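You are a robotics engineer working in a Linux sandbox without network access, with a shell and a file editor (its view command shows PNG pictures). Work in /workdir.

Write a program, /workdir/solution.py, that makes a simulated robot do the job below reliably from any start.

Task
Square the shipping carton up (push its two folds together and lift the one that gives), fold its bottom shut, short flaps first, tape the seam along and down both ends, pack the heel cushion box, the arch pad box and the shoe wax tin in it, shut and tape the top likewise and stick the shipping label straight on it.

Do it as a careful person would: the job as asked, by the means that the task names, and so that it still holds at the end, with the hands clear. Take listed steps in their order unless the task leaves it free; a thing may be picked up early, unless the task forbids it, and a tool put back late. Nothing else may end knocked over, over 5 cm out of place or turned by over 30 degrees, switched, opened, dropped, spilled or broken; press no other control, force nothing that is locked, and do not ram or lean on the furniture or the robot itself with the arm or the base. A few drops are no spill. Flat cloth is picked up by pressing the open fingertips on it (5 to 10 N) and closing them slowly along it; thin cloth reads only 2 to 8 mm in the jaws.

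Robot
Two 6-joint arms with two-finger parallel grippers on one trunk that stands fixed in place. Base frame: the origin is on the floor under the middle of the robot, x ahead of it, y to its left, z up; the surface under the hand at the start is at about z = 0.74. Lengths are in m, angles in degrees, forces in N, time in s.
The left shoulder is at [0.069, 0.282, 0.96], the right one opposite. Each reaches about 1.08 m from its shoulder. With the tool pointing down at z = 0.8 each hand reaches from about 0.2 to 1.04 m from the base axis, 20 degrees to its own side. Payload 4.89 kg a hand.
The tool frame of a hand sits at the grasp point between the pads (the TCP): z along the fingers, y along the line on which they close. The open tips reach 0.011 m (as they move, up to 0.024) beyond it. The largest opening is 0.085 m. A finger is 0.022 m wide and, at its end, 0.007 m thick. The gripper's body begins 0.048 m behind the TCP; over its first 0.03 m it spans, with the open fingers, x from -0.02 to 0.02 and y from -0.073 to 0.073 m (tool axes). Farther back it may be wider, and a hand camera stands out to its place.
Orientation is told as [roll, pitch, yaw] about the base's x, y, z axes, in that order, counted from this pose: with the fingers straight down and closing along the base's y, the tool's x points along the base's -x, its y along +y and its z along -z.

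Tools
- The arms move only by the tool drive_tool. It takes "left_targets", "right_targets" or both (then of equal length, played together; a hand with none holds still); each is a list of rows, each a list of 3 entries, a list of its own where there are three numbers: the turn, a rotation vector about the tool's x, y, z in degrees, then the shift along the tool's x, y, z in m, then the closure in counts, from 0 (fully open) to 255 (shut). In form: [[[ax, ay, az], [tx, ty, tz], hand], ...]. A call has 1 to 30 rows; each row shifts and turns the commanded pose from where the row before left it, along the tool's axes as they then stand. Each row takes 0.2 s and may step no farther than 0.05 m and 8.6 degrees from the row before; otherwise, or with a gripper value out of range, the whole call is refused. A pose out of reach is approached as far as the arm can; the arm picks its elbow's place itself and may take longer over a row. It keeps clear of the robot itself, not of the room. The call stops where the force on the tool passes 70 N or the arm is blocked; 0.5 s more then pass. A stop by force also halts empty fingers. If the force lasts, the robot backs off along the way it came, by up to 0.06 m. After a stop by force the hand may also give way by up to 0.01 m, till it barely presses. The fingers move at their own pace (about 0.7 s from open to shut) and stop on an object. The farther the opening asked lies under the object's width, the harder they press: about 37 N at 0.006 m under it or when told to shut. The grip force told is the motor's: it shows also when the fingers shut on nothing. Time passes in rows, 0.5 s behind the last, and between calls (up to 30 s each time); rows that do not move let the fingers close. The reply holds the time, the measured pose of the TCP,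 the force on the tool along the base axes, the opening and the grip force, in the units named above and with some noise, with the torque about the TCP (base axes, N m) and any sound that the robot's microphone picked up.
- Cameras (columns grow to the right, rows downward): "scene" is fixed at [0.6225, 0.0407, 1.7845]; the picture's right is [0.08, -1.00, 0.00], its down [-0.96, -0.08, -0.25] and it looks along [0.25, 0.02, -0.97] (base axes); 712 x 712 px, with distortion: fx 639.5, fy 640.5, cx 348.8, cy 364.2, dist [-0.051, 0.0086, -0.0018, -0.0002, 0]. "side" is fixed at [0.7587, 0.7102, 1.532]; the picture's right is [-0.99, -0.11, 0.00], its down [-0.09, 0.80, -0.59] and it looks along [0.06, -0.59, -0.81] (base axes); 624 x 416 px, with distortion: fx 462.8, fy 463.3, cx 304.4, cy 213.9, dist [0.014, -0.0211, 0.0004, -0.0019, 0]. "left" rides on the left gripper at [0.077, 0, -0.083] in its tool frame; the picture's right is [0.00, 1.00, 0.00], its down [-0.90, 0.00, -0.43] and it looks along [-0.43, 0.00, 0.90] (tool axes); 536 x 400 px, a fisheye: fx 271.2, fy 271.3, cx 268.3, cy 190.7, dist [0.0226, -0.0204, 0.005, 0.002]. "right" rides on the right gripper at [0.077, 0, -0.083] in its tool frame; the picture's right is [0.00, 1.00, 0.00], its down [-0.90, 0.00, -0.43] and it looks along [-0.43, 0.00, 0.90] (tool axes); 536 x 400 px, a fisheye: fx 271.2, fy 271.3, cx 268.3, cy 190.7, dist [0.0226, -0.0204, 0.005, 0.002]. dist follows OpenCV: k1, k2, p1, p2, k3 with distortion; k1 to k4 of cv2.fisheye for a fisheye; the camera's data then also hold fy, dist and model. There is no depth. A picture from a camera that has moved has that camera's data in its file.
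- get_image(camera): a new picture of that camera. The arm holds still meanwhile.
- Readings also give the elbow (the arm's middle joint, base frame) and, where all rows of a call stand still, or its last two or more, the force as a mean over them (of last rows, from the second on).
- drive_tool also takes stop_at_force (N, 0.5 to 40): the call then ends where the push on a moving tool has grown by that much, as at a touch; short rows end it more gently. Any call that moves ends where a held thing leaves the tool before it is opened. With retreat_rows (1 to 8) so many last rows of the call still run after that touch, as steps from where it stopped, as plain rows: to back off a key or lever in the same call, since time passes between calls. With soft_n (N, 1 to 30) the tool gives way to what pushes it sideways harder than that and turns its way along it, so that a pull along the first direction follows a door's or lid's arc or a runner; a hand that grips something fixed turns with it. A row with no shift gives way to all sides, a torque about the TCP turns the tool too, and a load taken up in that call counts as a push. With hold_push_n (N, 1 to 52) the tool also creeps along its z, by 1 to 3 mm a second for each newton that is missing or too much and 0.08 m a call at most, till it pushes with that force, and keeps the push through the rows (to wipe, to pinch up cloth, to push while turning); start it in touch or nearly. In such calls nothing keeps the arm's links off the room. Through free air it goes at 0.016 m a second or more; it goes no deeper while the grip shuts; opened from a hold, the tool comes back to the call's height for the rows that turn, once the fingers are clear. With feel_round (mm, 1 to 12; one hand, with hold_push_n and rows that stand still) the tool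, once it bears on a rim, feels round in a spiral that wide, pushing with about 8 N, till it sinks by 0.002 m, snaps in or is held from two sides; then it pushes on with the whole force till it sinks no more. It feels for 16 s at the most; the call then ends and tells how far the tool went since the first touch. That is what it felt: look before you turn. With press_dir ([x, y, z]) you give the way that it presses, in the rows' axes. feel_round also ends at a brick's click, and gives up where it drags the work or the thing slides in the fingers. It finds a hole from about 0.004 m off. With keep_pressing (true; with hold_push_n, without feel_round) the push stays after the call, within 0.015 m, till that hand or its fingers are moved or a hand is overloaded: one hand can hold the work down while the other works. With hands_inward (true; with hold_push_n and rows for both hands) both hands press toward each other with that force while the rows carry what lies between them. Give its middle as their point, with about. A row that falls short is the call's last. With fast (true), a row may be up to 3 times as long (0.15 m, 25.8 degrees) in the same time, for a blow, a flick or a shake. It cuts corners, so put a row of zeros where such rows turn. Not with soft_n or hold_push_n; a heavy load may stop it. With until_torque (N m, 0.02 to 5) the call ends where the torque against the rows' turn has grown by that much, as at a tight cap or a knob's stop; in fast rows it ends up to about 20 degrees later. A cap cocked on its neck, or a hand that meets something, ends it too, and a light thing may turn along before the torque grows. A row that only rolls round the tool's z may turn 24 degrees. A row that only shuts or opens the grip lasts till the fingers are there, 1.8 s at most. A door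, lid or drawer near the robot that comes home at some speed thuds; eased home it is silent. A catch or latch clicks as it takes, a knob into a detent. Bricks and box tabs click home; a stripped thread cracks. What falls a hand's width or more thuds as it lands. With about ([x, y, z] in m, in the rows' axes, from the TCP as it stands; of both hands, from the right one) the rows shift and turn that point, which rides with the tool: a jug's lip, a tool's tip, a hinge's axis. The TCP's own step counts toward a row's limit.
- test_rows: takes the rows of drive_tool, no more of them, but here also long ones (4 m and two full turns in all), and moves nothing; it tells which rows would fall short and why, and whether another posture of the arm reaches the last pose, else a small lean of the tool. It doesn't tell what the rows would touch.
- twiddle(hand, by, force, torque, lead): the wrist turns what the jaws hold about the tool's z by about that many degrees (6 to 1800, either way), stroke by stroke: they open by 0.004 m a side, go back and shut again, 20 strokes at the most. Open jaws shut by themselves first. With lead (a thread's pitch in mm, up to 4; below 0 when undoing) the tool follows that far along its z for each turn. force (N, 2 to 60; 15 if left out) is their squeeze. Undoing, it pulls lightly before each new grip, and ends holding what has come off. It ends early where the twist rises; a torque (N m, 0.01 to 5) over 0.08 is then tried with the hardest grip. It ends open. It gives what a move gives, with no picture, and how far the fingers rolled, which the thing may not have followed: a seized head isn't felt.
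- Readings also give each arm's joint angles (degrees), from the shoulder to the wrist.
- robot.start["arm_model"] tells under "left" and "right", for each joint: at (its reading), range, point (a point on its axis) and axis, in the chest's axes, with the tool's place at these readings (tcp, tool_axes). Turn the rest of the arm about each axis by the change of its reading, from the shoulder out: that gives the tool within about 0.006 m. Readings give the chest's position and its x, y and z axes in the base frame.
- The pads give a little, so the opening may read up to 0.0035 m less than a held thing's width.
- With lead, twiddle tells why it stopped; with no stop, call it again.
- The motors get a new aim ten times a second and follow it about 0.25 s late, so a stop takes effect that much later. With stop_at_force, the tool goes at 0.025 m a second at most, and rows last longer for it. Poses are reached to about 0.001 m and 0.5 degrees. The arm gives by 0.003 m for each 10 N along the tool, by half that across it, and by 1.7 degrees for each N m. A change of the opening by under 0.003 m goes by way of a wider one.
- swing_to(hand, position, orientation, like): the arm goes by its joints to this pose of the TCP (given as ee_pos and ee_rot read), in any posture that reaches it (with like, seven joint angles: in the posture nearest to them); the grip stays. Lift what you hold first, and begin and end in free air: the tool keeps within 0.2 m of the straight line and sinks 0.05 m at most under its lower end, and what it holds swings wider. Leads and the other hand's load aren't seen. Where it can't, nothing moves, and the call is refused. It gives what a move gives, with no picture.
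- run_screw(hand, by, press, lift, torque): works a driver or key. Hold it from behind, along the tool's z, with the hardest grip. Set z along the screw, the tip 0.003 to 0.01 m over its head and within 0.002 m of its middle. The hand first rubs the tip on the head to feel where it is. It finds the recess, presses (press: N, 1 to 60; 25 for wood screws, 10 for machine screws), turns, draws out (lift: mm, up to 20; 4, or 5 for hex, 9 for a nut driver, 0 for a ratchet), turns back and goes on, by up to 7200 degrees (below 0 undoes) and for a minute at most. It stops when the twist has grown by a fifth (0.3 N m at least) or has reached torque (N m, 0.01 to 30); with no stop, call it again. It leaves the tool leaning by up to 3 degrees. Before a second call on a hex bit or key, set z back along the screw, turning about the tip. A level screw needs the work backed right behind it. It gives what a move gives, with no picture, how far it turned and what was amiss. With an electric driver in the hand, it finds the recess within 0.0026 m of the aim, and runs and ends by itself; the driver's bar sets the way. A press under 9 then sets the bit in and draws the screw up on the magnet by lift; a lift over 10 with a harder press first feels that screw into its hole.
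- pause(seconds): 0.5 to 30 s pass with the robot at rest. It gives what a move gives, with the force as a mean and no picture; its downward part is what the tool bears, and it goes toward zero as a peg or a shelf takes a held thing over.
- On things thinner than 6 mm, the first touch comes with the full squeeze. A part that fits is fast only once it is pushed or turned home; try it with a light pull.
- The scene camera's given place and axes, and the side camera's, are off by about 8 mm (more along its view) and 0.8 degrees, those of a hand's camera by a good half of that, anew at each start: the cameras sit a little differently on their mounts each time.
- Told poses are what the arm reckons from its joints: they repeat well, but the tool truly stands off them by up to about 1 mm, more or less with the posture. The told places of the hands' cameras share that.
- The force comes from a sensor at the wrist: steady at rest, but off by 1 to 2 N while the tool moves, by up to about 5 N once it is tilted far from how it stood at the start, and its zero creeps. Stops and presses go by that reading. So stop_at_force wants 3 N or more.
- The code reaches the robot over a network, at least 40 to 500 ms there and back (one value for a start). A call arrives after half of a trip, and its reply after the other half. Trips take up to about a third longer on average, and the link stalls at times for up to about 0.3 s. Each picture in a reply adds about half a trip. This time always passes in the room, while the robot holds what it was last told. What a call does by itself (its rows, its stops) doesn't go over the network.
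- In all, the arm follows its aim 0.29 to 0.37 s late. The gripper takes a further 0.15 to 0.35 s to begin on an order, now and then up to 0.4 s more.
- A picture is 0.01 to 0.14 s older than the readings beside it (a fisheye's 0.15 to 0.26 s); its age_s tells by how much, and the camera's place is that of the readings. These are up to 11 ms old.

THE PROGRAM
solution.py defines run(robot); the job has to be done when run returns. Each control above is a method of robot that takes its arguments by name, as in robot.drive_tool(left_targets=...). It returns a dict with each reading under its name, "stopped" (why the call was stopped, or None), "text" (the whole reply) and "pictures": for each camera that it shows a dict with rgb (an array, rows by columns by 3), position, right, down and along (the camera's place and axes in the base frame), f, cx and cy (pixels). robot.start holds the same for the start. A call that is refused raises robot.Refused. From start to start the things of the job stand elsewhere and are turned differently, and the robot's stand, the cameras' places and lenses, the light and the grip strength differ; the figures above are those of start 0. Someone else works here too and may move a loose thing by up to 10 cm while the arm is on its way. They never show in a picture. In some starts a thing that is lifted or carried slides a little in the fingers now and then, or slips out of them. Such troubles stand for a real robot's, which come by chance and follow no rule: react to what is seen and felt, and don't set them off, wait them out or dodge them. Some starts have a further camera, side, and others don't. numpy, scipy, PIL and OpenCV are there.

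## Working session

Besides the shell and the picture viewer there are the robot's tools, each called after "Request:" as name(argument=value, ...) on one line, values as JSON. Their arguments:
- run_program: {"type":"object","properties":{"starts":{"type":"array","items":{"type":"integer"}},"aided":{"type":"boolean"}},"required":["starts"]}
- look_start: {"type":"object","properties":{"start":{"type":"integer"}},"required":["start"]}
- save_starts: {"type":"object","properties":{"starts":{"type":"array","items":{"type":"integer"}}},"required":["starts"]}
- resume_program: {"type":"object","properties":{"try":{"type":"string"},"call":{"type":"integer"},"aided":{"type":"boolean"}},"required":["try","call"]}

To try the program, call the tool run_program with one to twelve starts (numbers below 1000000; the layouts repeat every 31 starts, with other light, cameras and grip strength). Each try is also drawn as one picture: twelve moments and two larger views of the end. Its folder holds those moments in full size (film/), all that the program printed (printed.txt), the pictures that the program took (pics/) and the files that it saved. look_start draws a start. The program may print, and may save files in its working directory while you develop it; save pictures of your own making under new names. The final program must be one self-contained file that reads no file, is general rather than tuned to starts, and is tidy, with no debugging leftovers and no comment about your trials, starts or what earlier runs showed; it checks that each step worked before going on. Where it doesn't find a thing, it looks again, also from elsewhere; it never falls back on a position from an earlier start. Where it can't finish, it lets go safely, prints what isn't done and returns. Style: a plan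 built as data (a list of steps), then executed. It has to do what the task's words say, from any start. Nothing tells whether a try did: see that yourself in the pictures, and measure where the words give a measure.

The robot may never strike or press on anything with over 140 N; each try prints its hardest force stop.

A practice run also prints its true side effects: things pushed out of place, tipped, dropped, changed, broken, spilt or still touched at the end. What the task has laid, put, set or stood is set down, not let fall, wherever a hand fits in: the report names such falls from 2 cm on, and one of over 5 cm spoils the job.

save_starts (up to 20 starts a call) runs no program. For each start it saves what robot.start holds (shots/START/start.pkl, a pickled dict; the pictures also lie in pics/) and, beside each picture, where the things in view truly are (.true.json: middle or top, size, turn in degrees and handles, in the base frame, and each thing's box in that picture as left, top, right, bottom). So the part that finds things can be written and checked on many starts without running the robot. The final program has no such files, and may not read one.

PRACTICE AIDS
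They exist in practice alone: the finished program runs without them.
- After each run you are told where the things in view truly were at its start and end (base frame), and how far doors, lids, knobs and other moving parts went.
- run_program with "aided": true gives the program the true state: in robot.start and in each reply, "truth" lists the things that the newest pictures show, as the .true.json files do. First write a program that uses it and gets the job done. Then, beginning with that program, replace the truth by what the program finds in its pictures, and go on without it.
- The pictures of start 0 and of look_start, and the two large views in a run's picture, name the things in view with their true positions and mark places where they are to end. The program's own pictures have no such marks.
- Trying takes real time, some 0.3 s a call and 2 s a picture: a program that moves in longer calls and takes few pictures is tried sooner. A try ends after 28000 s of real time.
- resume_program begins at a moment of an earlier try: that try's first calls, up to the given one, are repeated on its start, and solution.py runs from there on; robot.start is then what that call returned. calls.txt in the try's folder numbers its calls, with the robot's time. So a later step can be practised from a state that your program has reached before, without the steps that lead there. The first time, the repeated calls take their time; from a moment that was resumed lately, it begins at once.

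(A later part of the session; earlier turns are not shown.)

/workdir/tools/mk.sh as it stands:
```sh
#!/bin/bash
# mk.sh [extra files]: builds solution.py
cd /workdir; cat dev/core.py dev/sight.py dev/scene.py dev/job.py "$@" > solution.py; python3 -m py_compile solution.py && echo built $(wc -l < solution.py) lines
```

View /workdir/v/a.png

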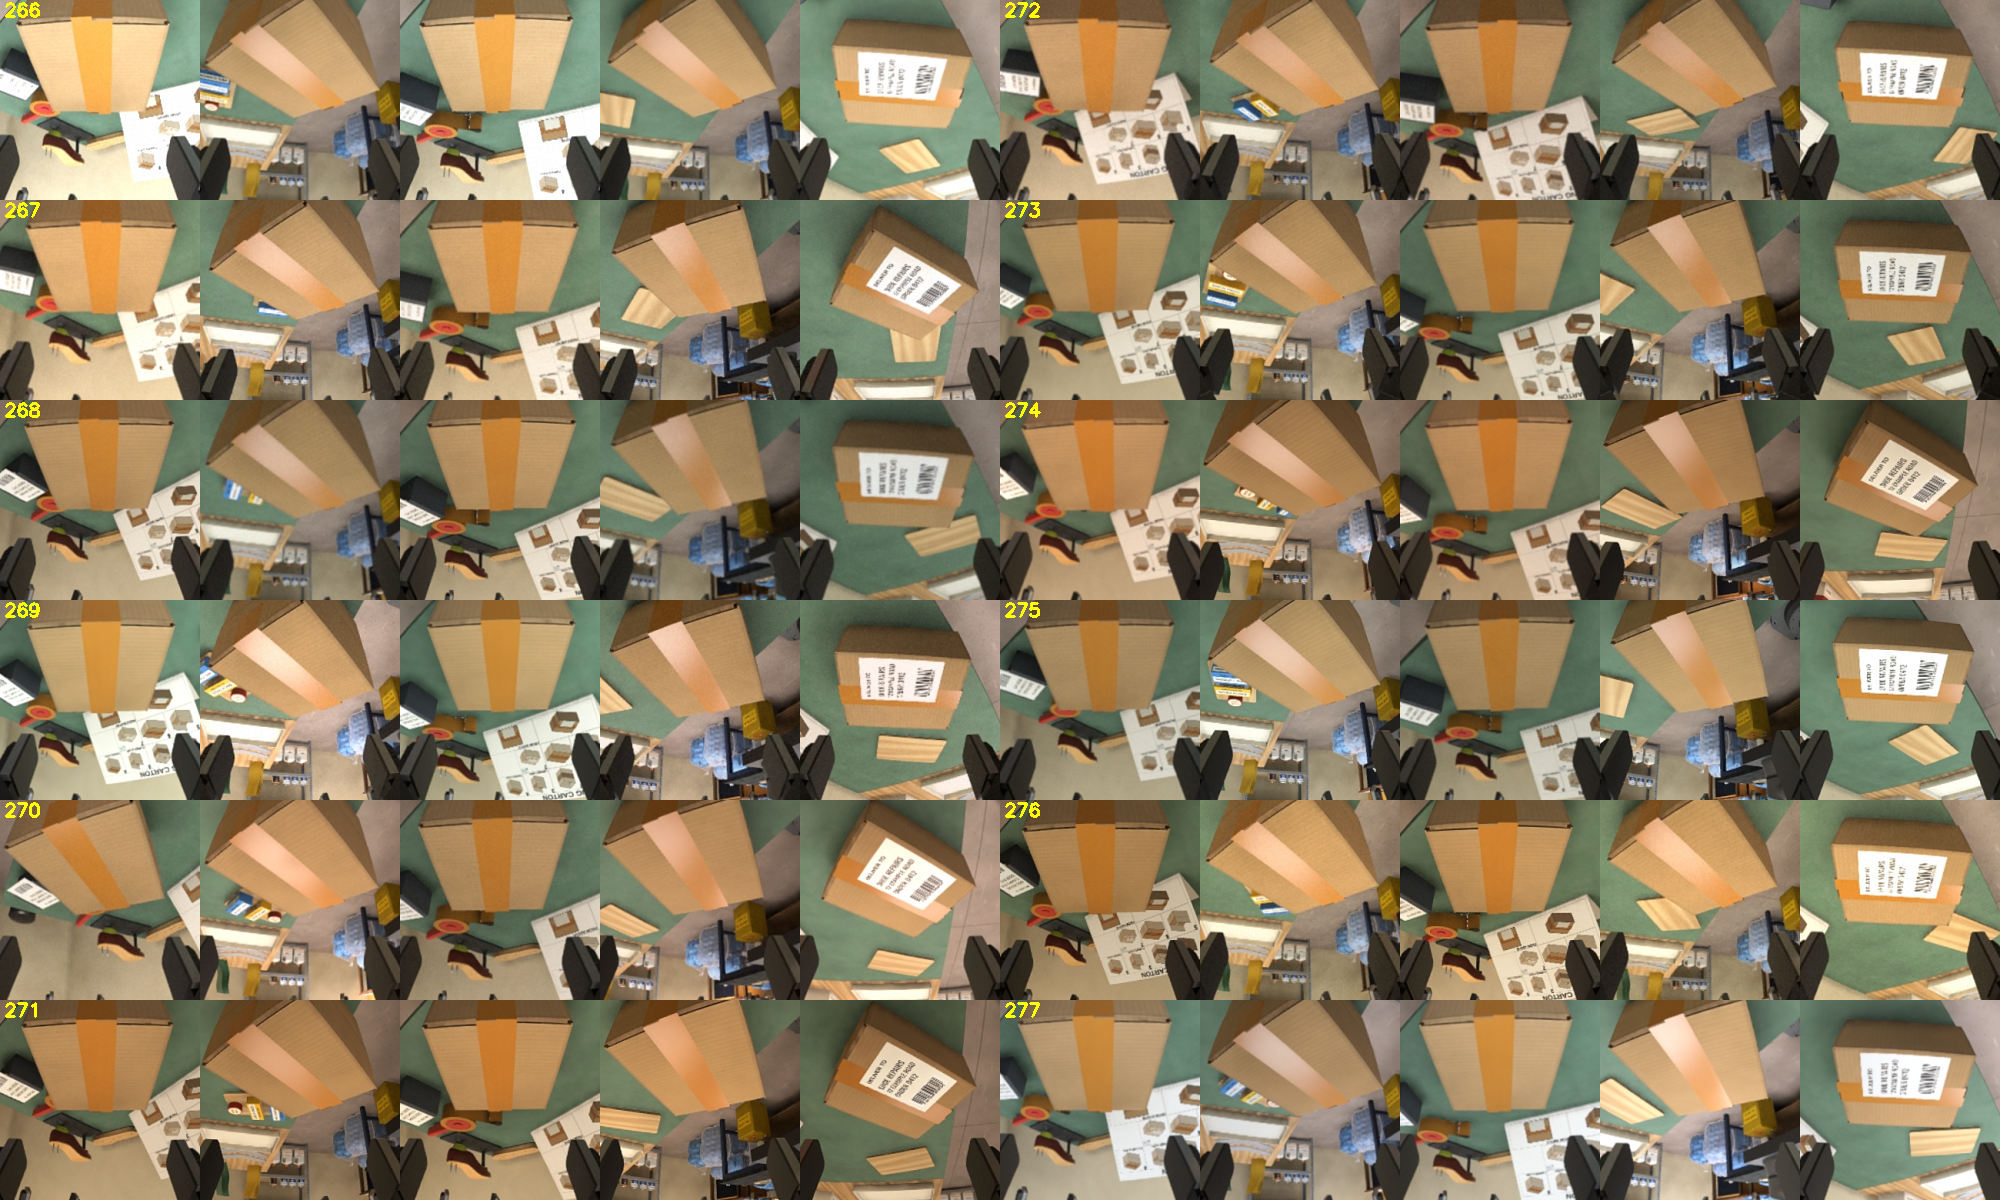

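```bash
cd /workdir; grep -n -B12 -A14 "FAILURE" runs/061_start262/log.txt | cut -c1-220; grep -l "arch pad box is not in the fingers" runs/*/printed.txt; grep -h "Trouble" runs/05[4-6]*/printed.txt runs/06[13]*/printed.txt | sort | uniq -c | sort -rn
```

```text
167-224 499.9 pack:1885[11] |l 727 99 825 F-0.5 0.0 -0.4 o51.1
168-225 503.8 set_down:1655[19] |l 728 99 775 F0.6 -0.5 0.6 o51.1 STOP in row 15 (left hand): the force on the tool changed
169-226 505.3 set_down:1662/gr[1] |l 728 99 775 F0.1 -0.1 0.1 o64.0
170-227 507.6 pack:1890[7] |l 724 97 995 F0.7 0.7 -0.5 o64.0
171-228 511.1 is_packed:1172/tr[11] |l 741 47 1023 F-0.1 0.0 0.1 o85.1
172-   cover printed blue free 1.00 blue 0.141 yellow 0.000 red 0.000 view 83
173-== step 15 pack the arch pad box after call 230 rss 330
174-      choose [0.07, -10] 0.004
175-231 519.6 seize:1602/tr/ap[27] |l 945 464 855 F-0.7 0.1 -1.0 o69.9
176-   loc#36 arch pad  948.8 448.2 2.7 9.0 0.0 | sh 0.80 fm 16 n 90 fits 1 cpu 0.1
177-235 525.5 seize:1604[3] |l 948 454 801 F0.5 -0.1 -0.2 o76.4 STOP in row 2 (left hand): the force on the tool changed 
178-236 526.6 seize:1608/gr[1] |l 948 454 802 F0.6 2.3 3.5 o70.9
179:FAILURE the arch pad box is not in the fingers [('pack', 1881), ('take', 1618), ('seize', 1610)]
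180-PRINT Trouble while trying to pack the arch pad box: the arch pad box is not in the fingers.
181-238 529.6 free_hands:1975[4] |l 944 460 859 F-0.1 -0.4 -0.6 o69.9
182-239 536.9 recover:1989/tr/fi[30] |l 895 599 1027 F-0.1 -0.1 -1.2 o84.7
183-240 538.2 recover:1989/tr/fi[2] |l 893 600 1030 F-0.1 0.0 -0.6 o84.7
184-   SYNC left -1.0 2.5 -3.0 0.0 -0.6 0.4
185-   loc#37 arch pad  951.5 499.4 1.4 9.0 0.0 | sh 0.98 fm 34 n 100 fits 4 cpu 0.5
186-244 544.9 recover:1989/tr/fi[11] |l 680 201 1062 F-0.2 -0.6 -0.4 o84.7 |r 720 -107 1062 F-0.1 0.8 -0.3 o85.1
187-   loc#38 carton 736.3 53.0 48.4 88.2 1.5 1.0 270.0 | sh 0.87 fm 119 n 388 fits 4 cpu 1.2
188-== step 15 pack the arch pad box after call 248 rss 330
189-      choose [0.07, 0] 0.007
190-249 556.6 seize:1602/tr/ap[30] |l 946 499 857 F-0.5 0.7 -0.1 o69.9
191-250 557.7 seize:1602/tr/ap[1] |l 946 499 857 F-0.5 0.7 -0.1 o69.9
192-   loc#39 arch pad  948.4 498.2 1.6 9.0 0.0 | sh 0.82 fm 19 n 82 fits 1 cpu 0.1
193-254 564.2 seize:1604[3] |l 948 498 778 F-0.2 0.7 1.0 o69.9
runs/050_start173/printed.txt
runs/061_start262/printed.txt
runs/063_start274/printed.txt
      6 Trouble while trying to set the carton square: the carton is no longer where it was.
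      5 Trouble while trying to tape the top: the tape gun is not to be seen.
      5 Trouble while trying to tape the bottom: there is no room for the arms.
      4 Trouble while trying to pack the shoe wax tin: the shoe wax tin is not in the fingers.
      4 Trouble while trying to check the label: a hand fell short of its aim.
      3 Trouble while trying to tape the bottom: the tape gun has slipped out of the fingers.
      2 Trouble while trying to tape the top: the tape gun has slipped out of the fingers.
      2 Trouble while trying to tape the bottom: a move was stopped in row 8 (right hand): the held thing left the tool.
      2 Trouble while trying to pack the arch pad box: the arch pad box is not in the fingers.
      2 Trouble while trying to make room at the folds of the carton: the carton did not slide along.
      1 Trouble while trying to tape the top: the tape gun has slid in the fingers.
      1 Trouble while trying to tape the top: a move was stopped in row 23 (right hand): the held thing left the tool.
      1 Trouble while trying to tape the bottom: a move was stopped in row 24 (right hand): the held thing left the tool.
      1 Trouble while trying to stand it top up: the carton did not go along.
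      1 Trouble while trying to put the gun back: the tape gun has slipped out of the fingers.
```

```bash
cd /workdir; cat tools/dd.py | head -60; grep -n "arch pad" runs/061_start262/log.txt | cut -c1-200 | head; grep -n "is not in the fingers" -B7 -A8 runs/05[4-6]*/log.txt | grep -E "loc#|FAIL|seize" | cut -c1-200 | head -40
```

```text
# helpers to replay the vision of a logged run: R=Run('029_start2'); R.view(i); R.fit(i)
import pickle,io,sys,glob,os,time
from copy import deepcopy
exec(compile(''.join(open('/workdir/dev/%s.py'%n).read() for n in('core','sight','scene','job')),'solution.py','exec'))
np.set_printoptions(precision=1,suppress=True,linewidth=200)
def thaw(b):
    class U(pickle.Unpickler):
        def persistent_load(s,i): return None if i in('robot','reading','none') else globals()[i[4:]]
    return U(io.BytesIO(b)).load()
class Run:
    def __init__(s,name):
        s.name=name; s.dir='/workdir/runs/'+name; s.d=thaw(open(s.dir+'/dump.pkl','rb').read()); s.cache={}
        s.files=sorted((f for f in glob.glob(s.dir+'/pics/*.png') if '/000_' not in f),key=lambda f:int(os.path.basename(f).split('_')[0]))
        s.files=s.files[-len(s.d['views']):]; s.fits=s.d['fits']
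    def index(s,call): return [i for i,v in enumerate(s.d['views']) if v['call']>=call][0]
    def rgb(s,i): return cv2.imread(s.files[i])[...,::-1].copy()
    def view(s,i,fixes):
        v=s.d['views'][i]; assert v['name'] in s.files[i],(v['name'],s.files[i])
        rgb=s.rgb(i); w=View(v['name'],dict(v['picture'],rgb=rgb),v['arms'].astype(float),fixes,dict(v['mats'])); w.rgb=rgb; return w
    def fit(s,i):
        f=s.fits[i]; return deepcopy(f['thing']),[s.view(j,f['fixes']) for j in f['views']],f['others'],f
def draw(view,parts,others=(),reach=0.004,scale=2):
    im=cv2.resize(view.rgb,None,fx=scale,fy=scale,interpolation=cv2.INTER_CUBIC).astype(np.float32)
    im*=0.6+0.4*cv2.resize(view.free,im.shape[1::-1])[...,None]; im=im.clip(0,255).astype(np.uint8)
    for m in measured_marks([view],parts,others,reach) if parts else ():
        for p,e,f,s in zip(view.project(m.points),m.edge,m.found,m.seen):
            P=lambda q:(int((q[0]+.5)*scale*16-8),int((q[1]+.5)*scale*16-8))
            if abs(p).max()>3000: continue
            cv2.circle(im,P(p),20,(255,255,255) if f else (255,0,0) if s else (0,0,255),-1,cv2.LINE_AA,4)
            if f: cv2.circle(im,P(e),14,(255,0,255),-1,cv2.LINE_AA,4)
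    return im
def montage(ims,cols,name='a'):
    h=max(i.shape[0] for i in ims); w=max(i.shape[1] for i in ims)
    ims=[np.pad(i,((0,h-i.shape[0]),(0,w-i.shape[1]),(0,0))) for i in ims]
    while len(ims)%cols: ims.append(ims[0]*0)
    cv2.imwrite(f'/workdir/v/{name}.png',np.vstack([np.hstack(ims[i:i+cols]) for i in range(0,len(ims),cols)])[...,::-1])
def around(view,im,P,half,scale=2):
    u=(view.project(P)*scale).astype(int); im=np.pad(im,((half*3,half*3),(half*3,half*3),(0,0))); u=np.clip(u,-half,np.array(im.shape[1::-1])-5*half)+half*3
    return im[u[1]-half:u[1]+half,u[0]-half:u[0]+half]
def rectify(view,origin,u,v,ur,vr,res=0.0005):
    U,V=np.meshgrid(np.arange(*ur,res),np.arange(*vr,res)); P=origin+U[...,None]*u+V[...,None]*v
    im=cv2.remap(view.rgb,view.project(P).astype(np.float32),None,cv2.INTER_CUBIC)
    for t in np.arange(np.ceil(vr[0]*100),vr[1]*100): im[int((t/100-vr[0])/res),:8 if t%5 else 20]=(255,255,255)
    return im
def walls(R,i,which=(1,2)):
    th,views,others,f=R.fit(i); th.place=f['true'] if f['true'] is not None else f['result']; o,Q=th.top(); ims=[]
    for v,end in zip([views[k] for k in which],(1,-1)): ims.append(rectify(v,o+Q[:,0]*end*HALF_LENGTH,Q[:,1],-Z,(-0.07,0.07),(-0.02,0.125)))
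    return ims+[rectify(views[which[0]],o,Q[:,1],Q[:,0],(-0.14,0.14),(-0.145,0.145),0.001)]
8:   loc#3 arch pad  951.7 450.5 2.8 9.0 0.0 | sh 0.79 fm 50 n 273 fits 3 cpu 1.8
173:== step 15 pack the arch pad box after call 230 rss 330
176:   loc#36 arch pad  948.8 448.2 2.7 9.0 0.0 | sh 0.80 fm 16 n 90 fits 1 cpu 0.1
179:FAILURE the arch pad box is not in the fingers [('pack', 1881), ('take', 1618), ('seize', 1610)]
180:PRINT Trouble while trying to pack the arch pad box: the arch pad box is not in the fingers.
185:   loc#37 arch pad  951.5 499.4 1.4 9.0 0.0 | sh 0.98 fm 34 n 100 fits 4 cpu 0.5
188:== step 15 pack the arch pad box after call 248 rss 330
192:   loc#39 arch pad  948.4 498.2 1.6 9.0 0.0 | sh 0.82 fm 19 n 82 fits 1 cpu 0.1
196:   HELD#40 arch pad box -1.4 2.7 2.4 -1.0 share 1.00 firm 12 seen 31
199:   HELD#42 arch pad box -1.9 3.7 0.4 0.6 share 0.94 firm 12 seen 32
runs/054_start199/log.txt:207:FAILURE the shoe wax tin is not in the fingers [('pack', 1777), ('take', 1561)]
runs/054_start199/log.txt-212-   loc#44 shoe wax  821.4 284.1 0.0 9.0 0.0 | sh 0.84 fm 65 n 198 fits 4 cpu 0.3
runs/054_start199/log.txt-215-   loc#45 carton 736.7 -68.0 48.2 87.7 0.5 1.0 270.0 | sh 0.91 fm 129 n 438 fits 4 cpu 0.8
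runs/055_start200/log.txt:193:FAILURE the shoe wax tin is not in the fingers [('pack', 1781), ('take', 1565)]
runs/055_start200/log.txt-198-   loc#41 shoe wax  976.6 429.2 0.0 9.0 0.0 | sh 0.83 fm 46 n 132 fits 4 cpu 0.2
runs/055_start200/log.txt-201-   loc#42 carton 736.4 48.1 48.5 88.2 1.0 1.1 270.0 | sh 0.91 fm 114 n 411 fits 4 cpu 0.7
runs/055_start212/log.txt:192:FAILURE the shoe wax tin is not in the fingers [('pack', 1781), ('take', 1565)]
runs/055_start212/log.txt-196-   loc#48 shoe wax  748.1 372.4 0.0 9.0 0.0 | sh 0.81 fm 36 n 135 fits 4 cpu 0.2
runs/055_start212/log.txt-198-   loc#49 carton 736.1 42.4 48.8 88.1 0.9 0.6 270.0 | sh 0.92 fm 134 n 478 fits 4 cpu 0.7
runs/055_start236/log.txt:192:FAILURE the shoe wax tin is not in the fingers [('pack', 1781), ('take', 1565)]
runs/055_start236/log.txt-196-   loc#41 shoe wax  725.6 359.5 0.0 9.0 0.0 | sh 0.94 fm 37 n 124 fits 4 cpu 0.3
runs/055_start236/log.txt-198-   loc#42 carton 737.5 26.4 48.1 88.1 0.7 0.5 270.0 | sh 0.93 fm 126 n 435 fits 4 cpu 0.7
```

```bash
cd /workdir; tools/mk.sh; mkdir -p bak/dev_064; cp dev/{core,sight,scene,job}.py bak/dev_064/; cp solution.py bak/solution_064.py; awk '{ if (length($0) > 130) print FILENAME": "FNR": "length($0) }' solution.py; tail -5 solution.py
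```

```text
built 2085 lines
        return
    for action in (job.free_hands, job.let_go, job.withdraw):
        with suppress(*troubles):
            action()
    print('Not done: %s.' % '; '.join(step.title for step in PLAN[number:]))
```

Request:
run_program(starts=[278,279,280,281,282,283,284,298,301,302,305,306])

```text
start 278: the program ran to its end; ended at 782 s after 383 calls; force stops 0; side effects: none; picture: runs/064_start278/film.png
truly, at the start (base frame, m): shipping carton middle [0.832, -0.003, 0.742], turned -86.0 degrees; heel cushion box middle [0.933, 0.338, 0.767], turned 147.0 degrees; shipping carton inside top [0.787, -0.006, 0.833], turned -86.0 degrees; arch pad box middle [0.889, 0.271, 0.764], turned 147.0 degrees; shoe wax tin middle [0.846, 0.205, 0.761], turned 147.0 degrees; shipping label middle [0.672, -0.383, 0.815], turned -85.0 degrees; shipping carton back bottom flap middle [0.75, -0.19, 0.752], turned to 0.0 degrees (shut 90.0, open 0.0); label feeder middle [0.686, -0.381, 0.777], turned -85.0 degrees; shipping carton right bottom flap middle [0.755, -0.209, 0.745], turned to -0.0 degrees (shut 90.0, open 0.0); shipping carton back wall middle [0.846, -0.182, 0.752], turned to 178.0 degrees (shut 90.0, open 0.0); shipping carton front bottom flap middle [0.736, -0.01, 0.742], turned to 0.0 degrees (shut 90.0, open 0.0); order board middle [0.89, 0.273, 0.744], turned 147.0 degrees; shipping carton left bottom flap middle [0.738, 0.01, 0.749], turned to 0.0 degrees (shut 90.0, open 0.0); red tape gun middle [0.887, -0.433, 0.769], turned 77.0 degrees; shipping carton back top flap middle [0.942, -0.175, 0.752], turned to 0.0 degrees (shut 90.0, open 0.0); shipping carton left wall middle [0.83, 0.017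, 0.749], turned to 2.0 degrees (shut 90.0, open 0.0)
truly, at the end (base frame, m): shipping carton middle [0.795, 0.014, 0.792], turned -39.0 degrees; heel cushion box middle [0.729, -0.014, 0.765], turned -129.0 degrees; shipping carton inside top [0.737, -0.057, 0.748], turned -39.0 degrees; arch pad box middle [0.779, -0.064, 0.762], turned -129.0 degrees; shoe wax tin middle [0.675, -0.078, 0.76], turned 152.0 degrees; shipping label middle [0.714, -0.087, 0.845], turned -129.0 degrees; label feeder middle [0.686, -0.381, 0.777], turned -85.0 degrees; red tape gun middle [0.888, -0.434, 0.769], turned 76.0 degrees; shipping carton back top flap middle [0.708, -0.093, 0.843], turned to 90.1 degrees (shut 90.0, open 0.0); shipping carton back wall middle [0.679, -0.129, 0.792], turned to 90.2 degrees (shut 90.0, open 0.0); shipping carton right top flap middle [0.788, -0.099, 0.839], turned to 89.9 degrees (shut 90.0, open 0.0)
truly, parts that move: shipping carton back bottom flap turns from 90 (shut) to 0 (open) degrees: 0 at the start, 0 to 90.3 on the way, 90 at the end; shipping carton right bottom flap turns from 90 (shut) to 0 (open) degrees: -0 at the start, -0 to 124.7 on the way, 89.7 at the end; shipping carton back wall turns from 90 (shut) to 0 (open) degrees: 178 at the start, 48.8 to 178 on the way, 90.2 at the end; shipping carton front bottom flap turns from 90 (shut) to 0 (open) degrees: 0 at the start, 0 to 90.3 on the way, 90 at the end; shipping carton left bottom flap turns from 90 (shut) to 0 (open) degrees: 0 at the start, 0 to 116.4 on the way, 89.7 at the end; shipping carton back top flap turns from 90 (shut) to 0 (open) degrees: 0 at the start, -1.6 to 90.3 on the way, 90.1 at the end; shipping carton left wall turns from 90 (shut) to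 0 (open) degrees: 2 at the start, 2 to 131.2 on the way, 89.8 at the end; shipping carton left top flap turns from 90 (shut) to 0 (open) degrees: 0 at the start, 0 to 114.1 on the way, 89.9 at the end
The carton is packed, taped and labelled.

start 279: the program ran to its end; ended at 771 s after 386 calls; force stops 0; side effects: none; picture: runs/064_start279/film.png
truly, at the start (base frame, m): shipping carton middle [0.845, 0.09, 0.742], turned -107.0 degrees; heel cushion box middle [0.872, 0.438, 0.767], turned 136.0 degrees; shipping carton inside top [0.803, 0.103, 0.833], turned -107.0 degrees; arch pad box middle [0.817, 0.381, 0.764], turned 136.0 degrees; shoe wax tin middle [0.762, 0.323, 0.761], turned 136.0 degrees; shipping label middle [0.717, -0.301, 0.815], turned -104.0 degrees; shipping carton back bottom flap middle [0.7, -0.053, 0.752], turned to 0.0 degrees (shut 90.0, open 0.0); shipping carton right bottom flap middle [0.698, -0.074, 0.745], turned to -0.0 degrees (shut 90.0, open 0.0); shipping carton back wall middle [0.792, -0.082, 0.752], turned to 178.0 degrees (shut 90.0, open 0.0); label feeder middle [0.731, -0.304, 0.777], turned -104.0 degrees; shipping carton front bottom flap middle [0.754, 0.118, 0.742], turned to 0.0 degrees (shut 90.0, open 0.0); shipping carton left bottom flap middle [0.763, 0.136, 0.749], turned to 0.0 degrees (shut 90.0, open 0.0); shipping carton back top flap middle [0.884, -0.111, 0.752], turned to 0.0 degrees (shut 90.0, open 0.0); order board middle [0.818, 0.382, 0.744], turned 136.0 degrees; shipping carton left wall middle [0.851, 0.109, 0.749], turned to 2.0 degrees (shut 90.0, open 0.0); red tape gun middle [0.883, -0.338, 0.769], turned 90.0 degrees
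truly, at the end (base frame, m): shipping carton middle [0.792, 0.093, 0.792], turned -38.0 degrees; heel cushion box middle [0.728, 0.066, 0.765], turned 52.0 degrees; shipping carton inside top [0.735, 0.021, 0.748], turned -38.0 degrees; arch pad box middle [0.779, 0.015, 0.762], turned 52.0 degrees; shoe wax tin middle [0.676, -0.002, 0.76], turned 142.0 degrees; shipping label middle [0.715, -0.01, 0.845], turned -128.0 degrees; label feeder middle [0.731, -0.304, 0.777], turned -104.0 degrees; order board middle [0.818, 0.382, 0.744], turned 136.0 degrees; red tape gun middle [0.883, -0.34, 0.769], turned 88.0 degrees; shipping carton left top flap middle [0.686, 0.061, 0.839], turned to 89.9 degrees (shut 90.0, open 0.0); shipping carton left wall middle [0.649, 0.088, 0.792], turned to 88.4 degrees (shut 90.0, open 0.0)
truly, parts that move: shipping carton back bottom flap turns from 90 (shut) to 0 (open) degrees: 0 at the start, 0 to 90.3 on the way, 90 at the end; shipping carton right bottom flap turns from 90 (shut) to 0 (open) degrees: -0 at the start, -0 to 118.8 on the way, 89.7 at the end; shipping carton back wall turns from 90 (shut) to 0 (open) degrees: 178 at the start, 48.8 to 178 on the way, 91.6 at the end; shipping carton front bottom flap turns from 90 (shut) to 0 (open) degrees: 0 at the start, 0 to 90.3 on the way, 90 at the end; shipping carton left bottom flap turns from 90 (shut) to 0 (open) degrees: 0 at the start, 0 to 119.4 on the way, 89.7 at the end; shipping carton back top flap turns from 90 (shut) to 0 (open) degrees: 0 at the start, -1.9 to 90.3 on the way, 90.1 at the end; shipping carton left wall turns from 90 (shut) to 0 (open) degrees: 2 at the start, 2 to 131.2 on the way, 88.4 at the end; shipping carton left top flap turns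 from 90 (shut) to 0 (open) degrees: 0 at the start, 0 to 114.1 on the way, 89.9 at the end
The carton is packed, taped and labelled.

start 280: the program ran to its end; ended at 863 s after 426 calls; force stops 0; side effects: none; picture: runs/064_start280/film.png
truly, at the start (base frame, m): shipping carton middle [0.788, 0.12, 0.742], turned -90.0 degrees; heel cushion box middle [0.821, 0.389, 0.767], turned 29.0 degrees; shipping carton inside top [0.743, 0.12, 0.833], turned -90.0 degrees; arch pad box middle [0.782, 0.459, 0.764], turned 29.0 degrees; shoe wax tin middle [0.743, 0.528, 0.761], turned 29.0 degrees; shipping label middle [0.709, -0.29, 0.815], turned -90.0 degrees; shipping carton back bottom flap middle [0.692, -0.06, 0.752], turned to 0.0 degrees (shut 90.0, open 0.0); shipping carton front bottom flap middle [0.692, 0.12, 0.742], turned to 0.0 degrees (shut 90.0, open 0.0); shipping carton back wall middle [0.788, -0.06, 0.752], turned to 178.0 degrees (shut 90.0, open 0.0); shipping carton left bottom flap middle [0.696, 0.14, 0.749], turned to 0.0 degrees (shut 90.0, open 0.0); label feeder middle [0.723, -0.29, 0.777], turned -90.0 degrees; order board middle [0.783, 0.457, 0.744], turned 29.0 degrees; shipping carton left wall middle [0.788, 0.14, 0.749], turned to 2.0 degrees (shut 90.0, open 0.0); shipping carton back top flap middle [0.884, -0.06, 0.752], turned to 0.0 degrees (shut 90.0, open 0.0)
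truly, at the end (base frame, m): shipping carton middle [0.774, 0.109, 0.792], turned -47.0 degrees; heel cushion box middle [0.705, 0.09, 0.765], turned 44.0 degrees; shipping carton inside top [0.708, 0.046, 0.748], turned -47.0 degrees; arch pad box middle [0.749, 0.033, 0.762], turned 43.0 degrees; shoe wax tin middle [0.645, 0.033, 0.76], turned 27.0 degrees; shipping label middle [0.685, 0.015, 0.845], turned -136.0 degrees; label feeder middle [0.723, -0.29, 0.777], turned -90.0 degrees; order board middle [0.783, 0.457, 0.744], turned 29.0 degrees; shipping carton left top flap middle [0.665, 0.093, 0.839], turned to 89.9 degrees (shut 90.0, open 0.0); shipping carton left wall middle [0.632, 0.125, 0.792], turned to 88.3 degrees (shut 90.0, open 0.0); shipping carton front top flap middle [0.741, 0.078, 0.843], turned to 90.1 degrees (shut 90.0, open 0.0); red tape gun middle [0.889, -0.297, 0.769], turned 88.0 degrees
truly, parts that move: shipping carton back bottom flap turns from 90 (shut) to 0 (open) degrees: 0 at the start, 0 to 90.3 on the way, 90 at the end; shipping carton front bottom flap turns from 90 (shut) to 0 (open) degrees: 0 at the start, 0 to 90.3 on the way, 90 at the end; shipping carton back wall turns from 90 (shut) to 0 (open) degrees: 178 at the start, 49.5 to 178 on the way, 91.7 at the end; shipping carton left bottom flap turns from 90 (shut) to 0 (open) degrees: 0 at the start, 0 to 117.1 on the way, 89.7 at the end; shipping carton left wall turns from 90 (shut) to 0 (open) degrees: 2 at the start, 2 to 130.5 on the way, 88.3 at the end; shipping carton back top flap turns from 90 (shut) to 0 (open) degrees: 0 at the start, -2.2 to 90.3 on the way, 90.1 at the end; shipping carton left top flap turns from 90 (shut) to 0 (open) degrees: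 0 at the start, 0 to 114.2 on the way, 89.9 at the end; shipping carton front top flap turns from 90 (shut) to 0 (open) degrees: 0 at the start, -1.2 to 90.3 on the way, 90.1 at the end
Trouble while trying to tape the top: the tape did not take hold.
Trouble while trying to tape the top: the tape gun is no longer where it was.
The carton is packed, taped and labelled.

start 281: the program ran to its end; ended at 668 s after 333 calls; force stops 0; side effects: none; picture: runs/064_start281/film.png
truly, at the start (base frame, m): heel cushion box middle [0.853, 0.449, 0.767], turned -171.0 degrees; shipping carton inside top [0.743, 0.07, 0.833], turned -90.0 degrees; arch pad box middle [0.865, 0.37, 0.764], turned -171.0 degrees; shoe wax tin middle [0.877, 0.292, 0.761], turned -171.0 degrees; shipping label middle [0.709, -0.34, 0.815], turned -90.0 degrees; shipping carton back bottom flap middle [0.692, -0.11, 0.752], turned to 0.0 degrees (shut 90.0, open 0.0); shipping carton right bottom flap middle [0.696, -0.13, 0.745], turned to -0.0 degrees (shut 90.0, open 0.0); shipping carton front bottom flap middle [0.692, 0.07, 0.742], turned to 0.0 degrees (shut 90.0, open 0.0); shipping carton back wall middle [0.788, -0.11, 0.752], turned to 178.0 degrees (shut 90.0, open 0.0); shipping carton left bottom flap middle [0.696, 0.09, 0.749], turned to 0.0 degrees (shut 90.0, open 0.0); shipping carton right wall middle [0.788, -0.13, 0.745], turned to 2.0 degrees (shut 90.0, open 0.0); label feeder middle [0.723, -0.34, 0.777], turned -90.0 degrees; shipping carton left wall middle [0.788, 0.09, 0.749], turned to 2.0 degrees (shut 90.0, open 0.0)
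truly, at the end (base frame, m): shipping carton middle [0.793, 0.1, 0.792], turned -41.0 degrees; heel cushion box middle [0.726, 0.076, 0.765], turned -131.0 degrees; shipping carton inside top [0.732, 0.031, 0.748], turned -41.0 degrees; arch pad box middle [0.858, 0.425, 0.772], turned -170.0 degrees; shoe wax tin middle [0.877, 0.292, 0.761], turned -171.0 degrees; shipping label middle [0.709, -0.34, 0.815], turned -90.0 degrees; label feeder middle [0.723, -0.34, 0.777], turned -90.0 degrees; shipping carton left top flap middle [0.65, 0.103, 0.885], turned to -0.0 degrees (shut 90.0, open 0.0); red tape gun middle [0.887, -0.405, 0.769], turned 89.0 degrees; shipping carton front top flap middle [0.793, 0.101, 0.889], turned to -1.2 degrees (shut 90.0, open 0.0); order board middle [0.865, 0.372, 0.744], turned -171.0 degrees; shipping carton left wall middle [0.65, 0.103, 0.792], turned to 88.6 degrees (shut 90.0, open 0.0); shipping carton back top flap middle [0.676, -0.04, 0.889], turned to 1.2 degrees (shut 90.0, open 0.0)
truly, parts that move: shipping carton back bottom flap turns from 90 (shut) to 0 (open) degrees: 0 at the start, 0 to 90.3 on the way, 90 at the end; shipping carton right bottom flap turns from 90 (shut) to 0 (open) degrees: -0 at the start, -0 to 120.3 on the way, 89.8 at the end; shipping carton front bottom flap turns from 90 (shut) to 0 (open) degrees: 0 at the start, 0 to 90.3 on the way, 90.1 at the end; shipping carton back wall turns from 90 (shut) to 0 (open) degrees: 178 at the start, 49 to 178 on the way, 91.4 at the end; shipping carton left bottom flap turns from 90 (shut) to 0 (open) degrees: 0 at the start, 0 to 117.8 on the way, 89.8 at the end; shipping carton right wall turns from 90 (shut) to 0 (open) degrees: 2 at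 the start, 2 to 131 on the way, 88.6 at the end; shipping carton left wall turns from 90 (shut) to 0 (open) degrees: 2 at the start, 2 to 131 on the way, 88.6 at the end; shipping carton left top flap turns from 90 (shut) to 0 (open) degrees: 0 at the start, 0 to 0 on the way, -0 at the end
Trouble while trying to pack the arch pad box: the arch pad box is not in the fingers.
Trouble while trying to pack the arch pad box: the arch pad box is not in the fingers.
Trouble while trying to pack the arch pad box: the arch pad box is not in the fingers.
Trouble while trying to pack the arch pad box: the arch pad box is no longer where it was.
Trouble while trying to pack the arch pad box: the arch pad box is no longer where it was.
Trouble while trying to pack the arch pad box: the arch pad box is no longer where it was.
Not done: pack the arch pad box; pack the shoe wax tin; fold the short top flaps; fold the long top flaps; tape the top; put the gun back; check the top tape; peel the label off the feeder; stick the label on; check the label; take the hands away.

start 282: the program ran to its end; ended at 896 s after 375 calls; force stops 0; side effects: none; picture: runs/064_start282/film.png
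truly, at the start (base frame, m): shipping carton middle [0.788, 0.02, 0.742], turned -90.0 degrees; heel cushion box middle [0.92, 0.336, 0.767], turned 138.0 degrees; shipping carton inside top [0.743, 0.02, 0.833], turned -90.0 degrees; arch pad box middle [0.867, 0.277, 0.764], turned 138.0 degrees; shoe wax tin middle [0.814, 0.218, 0.761], turned 138.0 degrees; shipping label middle [0.709, -0.39, 0.815], turned -90.0 degrees; shipping carton back bottom flap middle [0.692, -0.16, 0.752], turned to 0.0 degrees (shut 90.0, open 0.0); shipping carton back wall middle [0.788, -0.16, 0.752], turned to 178.0 degrees (shut 90.0, open 0.0); label feeder middle [0.723, -0.39, 0.777], turned -90.0 degrees; shipping carton back top flap middle [0.884, -0.16, 0.752], turned to 0.0 degrees (shut 90.0, open 0.0); shipping carton front bottom flap middle [0.692, 0.02, 0.742], turned to 0.0 degrees (shut 90.0, open 0.0); shipping carton left bottom flap middle [0.696, 0.04, 0.749], turned to 0.0 degrees (shut 90.0, open 0.0); shipping carton left wall middle [0.788, 0.04, 0.749], turned to 2.0 degrees (shut 90.0, open 0.0); red tape gun middle [0.888, -0.455, 0.769], turned 90.0 degrees
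truly, at the end (base frame, m): shipping carton middle [0.795, -0.003, 0.792], turned -39.0 degrees; heel cushion box middle [0.73, -0.03, 0.765], turned 51.0 degrees; shipping carton inside top [0.737, -0.074, 0.748], turned -39.0 degrees; arch pad box middle [0.78, -0.081, 0.762], turned 51.0 degrees; shoe wax tin middle [0.675, -0.097, 0.76], turned 144.0 degrees; shipping label middle [0.717, -0.106, 0.845], turned -129.0 degrees; label feeder middle [0.723, -0.39, 0.777], turned -90.0 degrees; shipping carton back top flap middle [0.71, -0.113, 0.843], turned to 90.0 degrees (shut 90.0, open 0.0); shipping carton back wall middle [0.682, -0.148, 0.792], turned to 91.2 degrees (shut 90.0, open 0.0); red tape gun middle [0.885, -0.453, 0.769], turned 89.0 degrees; shipping carton right top flap middle [0.789, -0.118, 0.839], turned to 89.9 degrees (shut 90.0, open 0.0); order board middle [0.868, 0.278, 0.744], turned 138.0 degrees; shipping carton right wall middle [0.825, -0.146, 0.792], turned to 88.8 degrees (shut 90.0, open 0.0)
truly, parts that move: shipping carton back bottom flap turns from 90 (shut) to 0 (open) degrees: 0 at the start, 0 to 90.3 on the way, 90 at the end; shipping carton back wall turns from 90 (shut) to 0 (open) degrees: 178 at the start, 48.8 to 178 on the way, 91.2 at the end; shipping carton back top flap turns from 90 (shut) to 0 (open) degrees: 0 at the start, -1.5 to 90.3 on the way, 90 at the end; shipping carton front bottom flap turns from 90 (shut) to 0 (open) degrees: 0 at the start, 0 to 90.3 on the way, 90 at the end; shipping carton left bottom flap turns from 90 (shut) to 0 (open) degrees: 0 at the start, 0 to 115.1 on the way, 89.7 at the end; shipping carton left wall turns from 90 (shut) to 0 (open) degrees: 2 at the start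, 2 to 131.2 on the way, 88.8 at the end; shipping carton left top flap turns from 90 (shut) to 0 (open) degrees: 0 at the start, 0 to 113.6 on the way, 89.8 at the end; shipping carton front top flap turns from 90 (shut) to 0 (open) degrees: 0 at the start, -1.2 to 90.3 on the way, 90.1 at the end
Trouble while trying to pack the shoe wax tin: there is no room to look from.
The carton is packed, taped and labelled.

start 283: the program ran to its end; ended at 820 s after 370 calls; force stops 0; side effects: none; picture: runs/064_start283/film.png
truly, at the start (base frame, m): shipping carton middle [0.788, 0.02, 0.742], turned -90.0 degrees; heel cushion box middle [0.736, 0.272, 0.767], turned -81.0 degrees; shipping carton inside top [0.743, 0.02, 0.833], turned -90.0 degrees; arch pad box middle [0.815, 0.285, 0.764], turned -81.0 degrees; shoe wax tin middle [0.893, 0.298, 0.761], turned -81.0 degrees; shipping label middle [0.709, -0.39, 0.815], turned -90.0 degrees; shipping carton back bottom flap middle [0.692, -0.16, 0.752], turned to 0.0 degrees (shut 90.0, open 0.0); shipping carton right bottom flap middle [0.696, -0.18, 0.745], turned to -0.0 degrees (shut 90.0, open 0.0); label feeder middle [0.723, -0.39, 0.777], turned -90.0 degrees; shipping carton back wall middle [0.788, -0.16, 0.752], turned to 178.0 degrees (shut 90.0, open 0.0); order board middle [0.813, 0.285, 0.744], turned -81.0 degrees; shipping carton right wall middle [0.788, -0.18, 0.745], turned to 2.0 degrees (shut 90.0, open 0.0); shipping carton front bottom flap middle [0.692, 0.02, 0.742], turned to 0.0 degrees (shut 90.0, open 0.0); shipping carton right top flap middle [0.88, -0.18, 0.745], turned to -0.0 degrees (shut 90.0, open 0.0); shipping carton back top flap middle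 [0.884, -0.16, 0.752], turned to 0.0 degrees (shut 90.0, open 0.0); shipping carton left bottom flap middle [0.696, 0.04, 0.749], turned to 0.0 degrees (shut 90.0, open 0.0)
truly, at the end (base frame, m): shipping carton middle [0.792, 0.041, 0.792], turned -38.0 degrees; heel cushion box middle [0.729, 0.013, 0.765], turned -127.0 degrees; shipping carton inside top [0.736, -0.031, 0.748], turned -38.0 degrees; arch pad box middle [0.78, -0.036, 0.762], turned -128.0 degrees; shoe wax tin middle [0.676, -0.056, 0.76], turned -73.0 degrees; shipping label middle [0.716, -0.065, 0.845], turned -128.0 degrees; label feeder middle [0.723, -0.39, 0.777], turned -90.0 degrees; red tape gun middle [0.884, -0.455, 0.769], turned 89.0 degrees; order board middle [0.813, 0.285, 0.744], turned -81.0 degrees; shipping carton back wall middle [0.684, -0.107, 0.792], turned to 91.6 degrees (shut 90.0, open 0.0); shipping carton back top flap middle [0.712, -0.071, 0.843], turned to 90.1 degrees (shut 90.0, open 0.0)
truly, parts that move: shipping carton back bottom flap turns from 90 (shut) to 0 (open) degrees: 0 at the start, 0 to 90.3 on the way, 90 at the end; shipping carton right bottom flap turns from 90 (shut) to 0 (open) degrees: -0 at the start, -0 to 126.4 on the way, 89.7 at the end; shipping carton back wall turns from 90 (shut) to 0 (open) degrees: 178 at the start, 48.9 to 178 on the way, 91.6 at the end; shipping carton right wall turns from 90 (shut) to 0 (open) degrees: 2 at the start, 2 to 131.1 on the way, 88.4 at the end; shipping carton front bottom flap turns from 90 (shut) to 0 (open) degrees: 0 at the start, 0 to 90.3 on the way, 90 at the end; shipping carton right top flap turns from 90 (shut) to 0 (open) degrees: -0 at the start, -0 to 114 on the way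, 89.8 at the end; shipping carton back top flap turns from 90 (shut) to 0 (open) degrees: 0 at the start, -1.6 to 90.3 on the way, 90.1 at the end; shipping carton left bottom flap turns from 90 (shut) to 0 (open) degrees: 0 at the start, 0 to 114.9 on the way, 89.7 at the end
The carton is packed, taped and labelled.

start 284: the program ran to its end; ended at 812 s after 389 calls; force stops 0; side effects: none; picture: runs/064_start284/film.png
truly, at the start (base frame, m): shipping carton middle [0.788, 0.17, 0.742], turned -90.0 degrees; heel cushion box middle [0.757, 0.486, 0.767], turned -136.0 degrees; shipping carton inside top [0.743, 0.17, 0.833], turned -90.0 degrees; arch pad box middle [0.812, 0.429, 0.764], turned -136.0 degrees; shoe wax tin middle [0.867, 0.372, 0.761], turned -136.0 degrees; shipping label middle [0.709, -0.24, 0.815], turned -90.0 degrees; shipping carton back bottom flap middle [0.692, -0.01, 0.752], turned to 0.0 degrees (shut 90.0, open 0.0); label feeder middle [0.723, -0.24, 0.777], turned -90.0 degrees; shipping carton back wall middle [0.788, -0.01, 0.752], turned to 178.0 degrees (shut 90.0, open 0.0); order board middle [0.811, 0.43, 0.744], turned -136.0 degrees; shipping carton front bottom flap middle [0.692, 0.17, 0.742], turned to 0.0 degrees (shut 90.0, open 0.0); shipping carton left bottom flap middle [0.696, 0.19, 0.749], turned to 0.0 degrees (shut 90.0, open 0.0)
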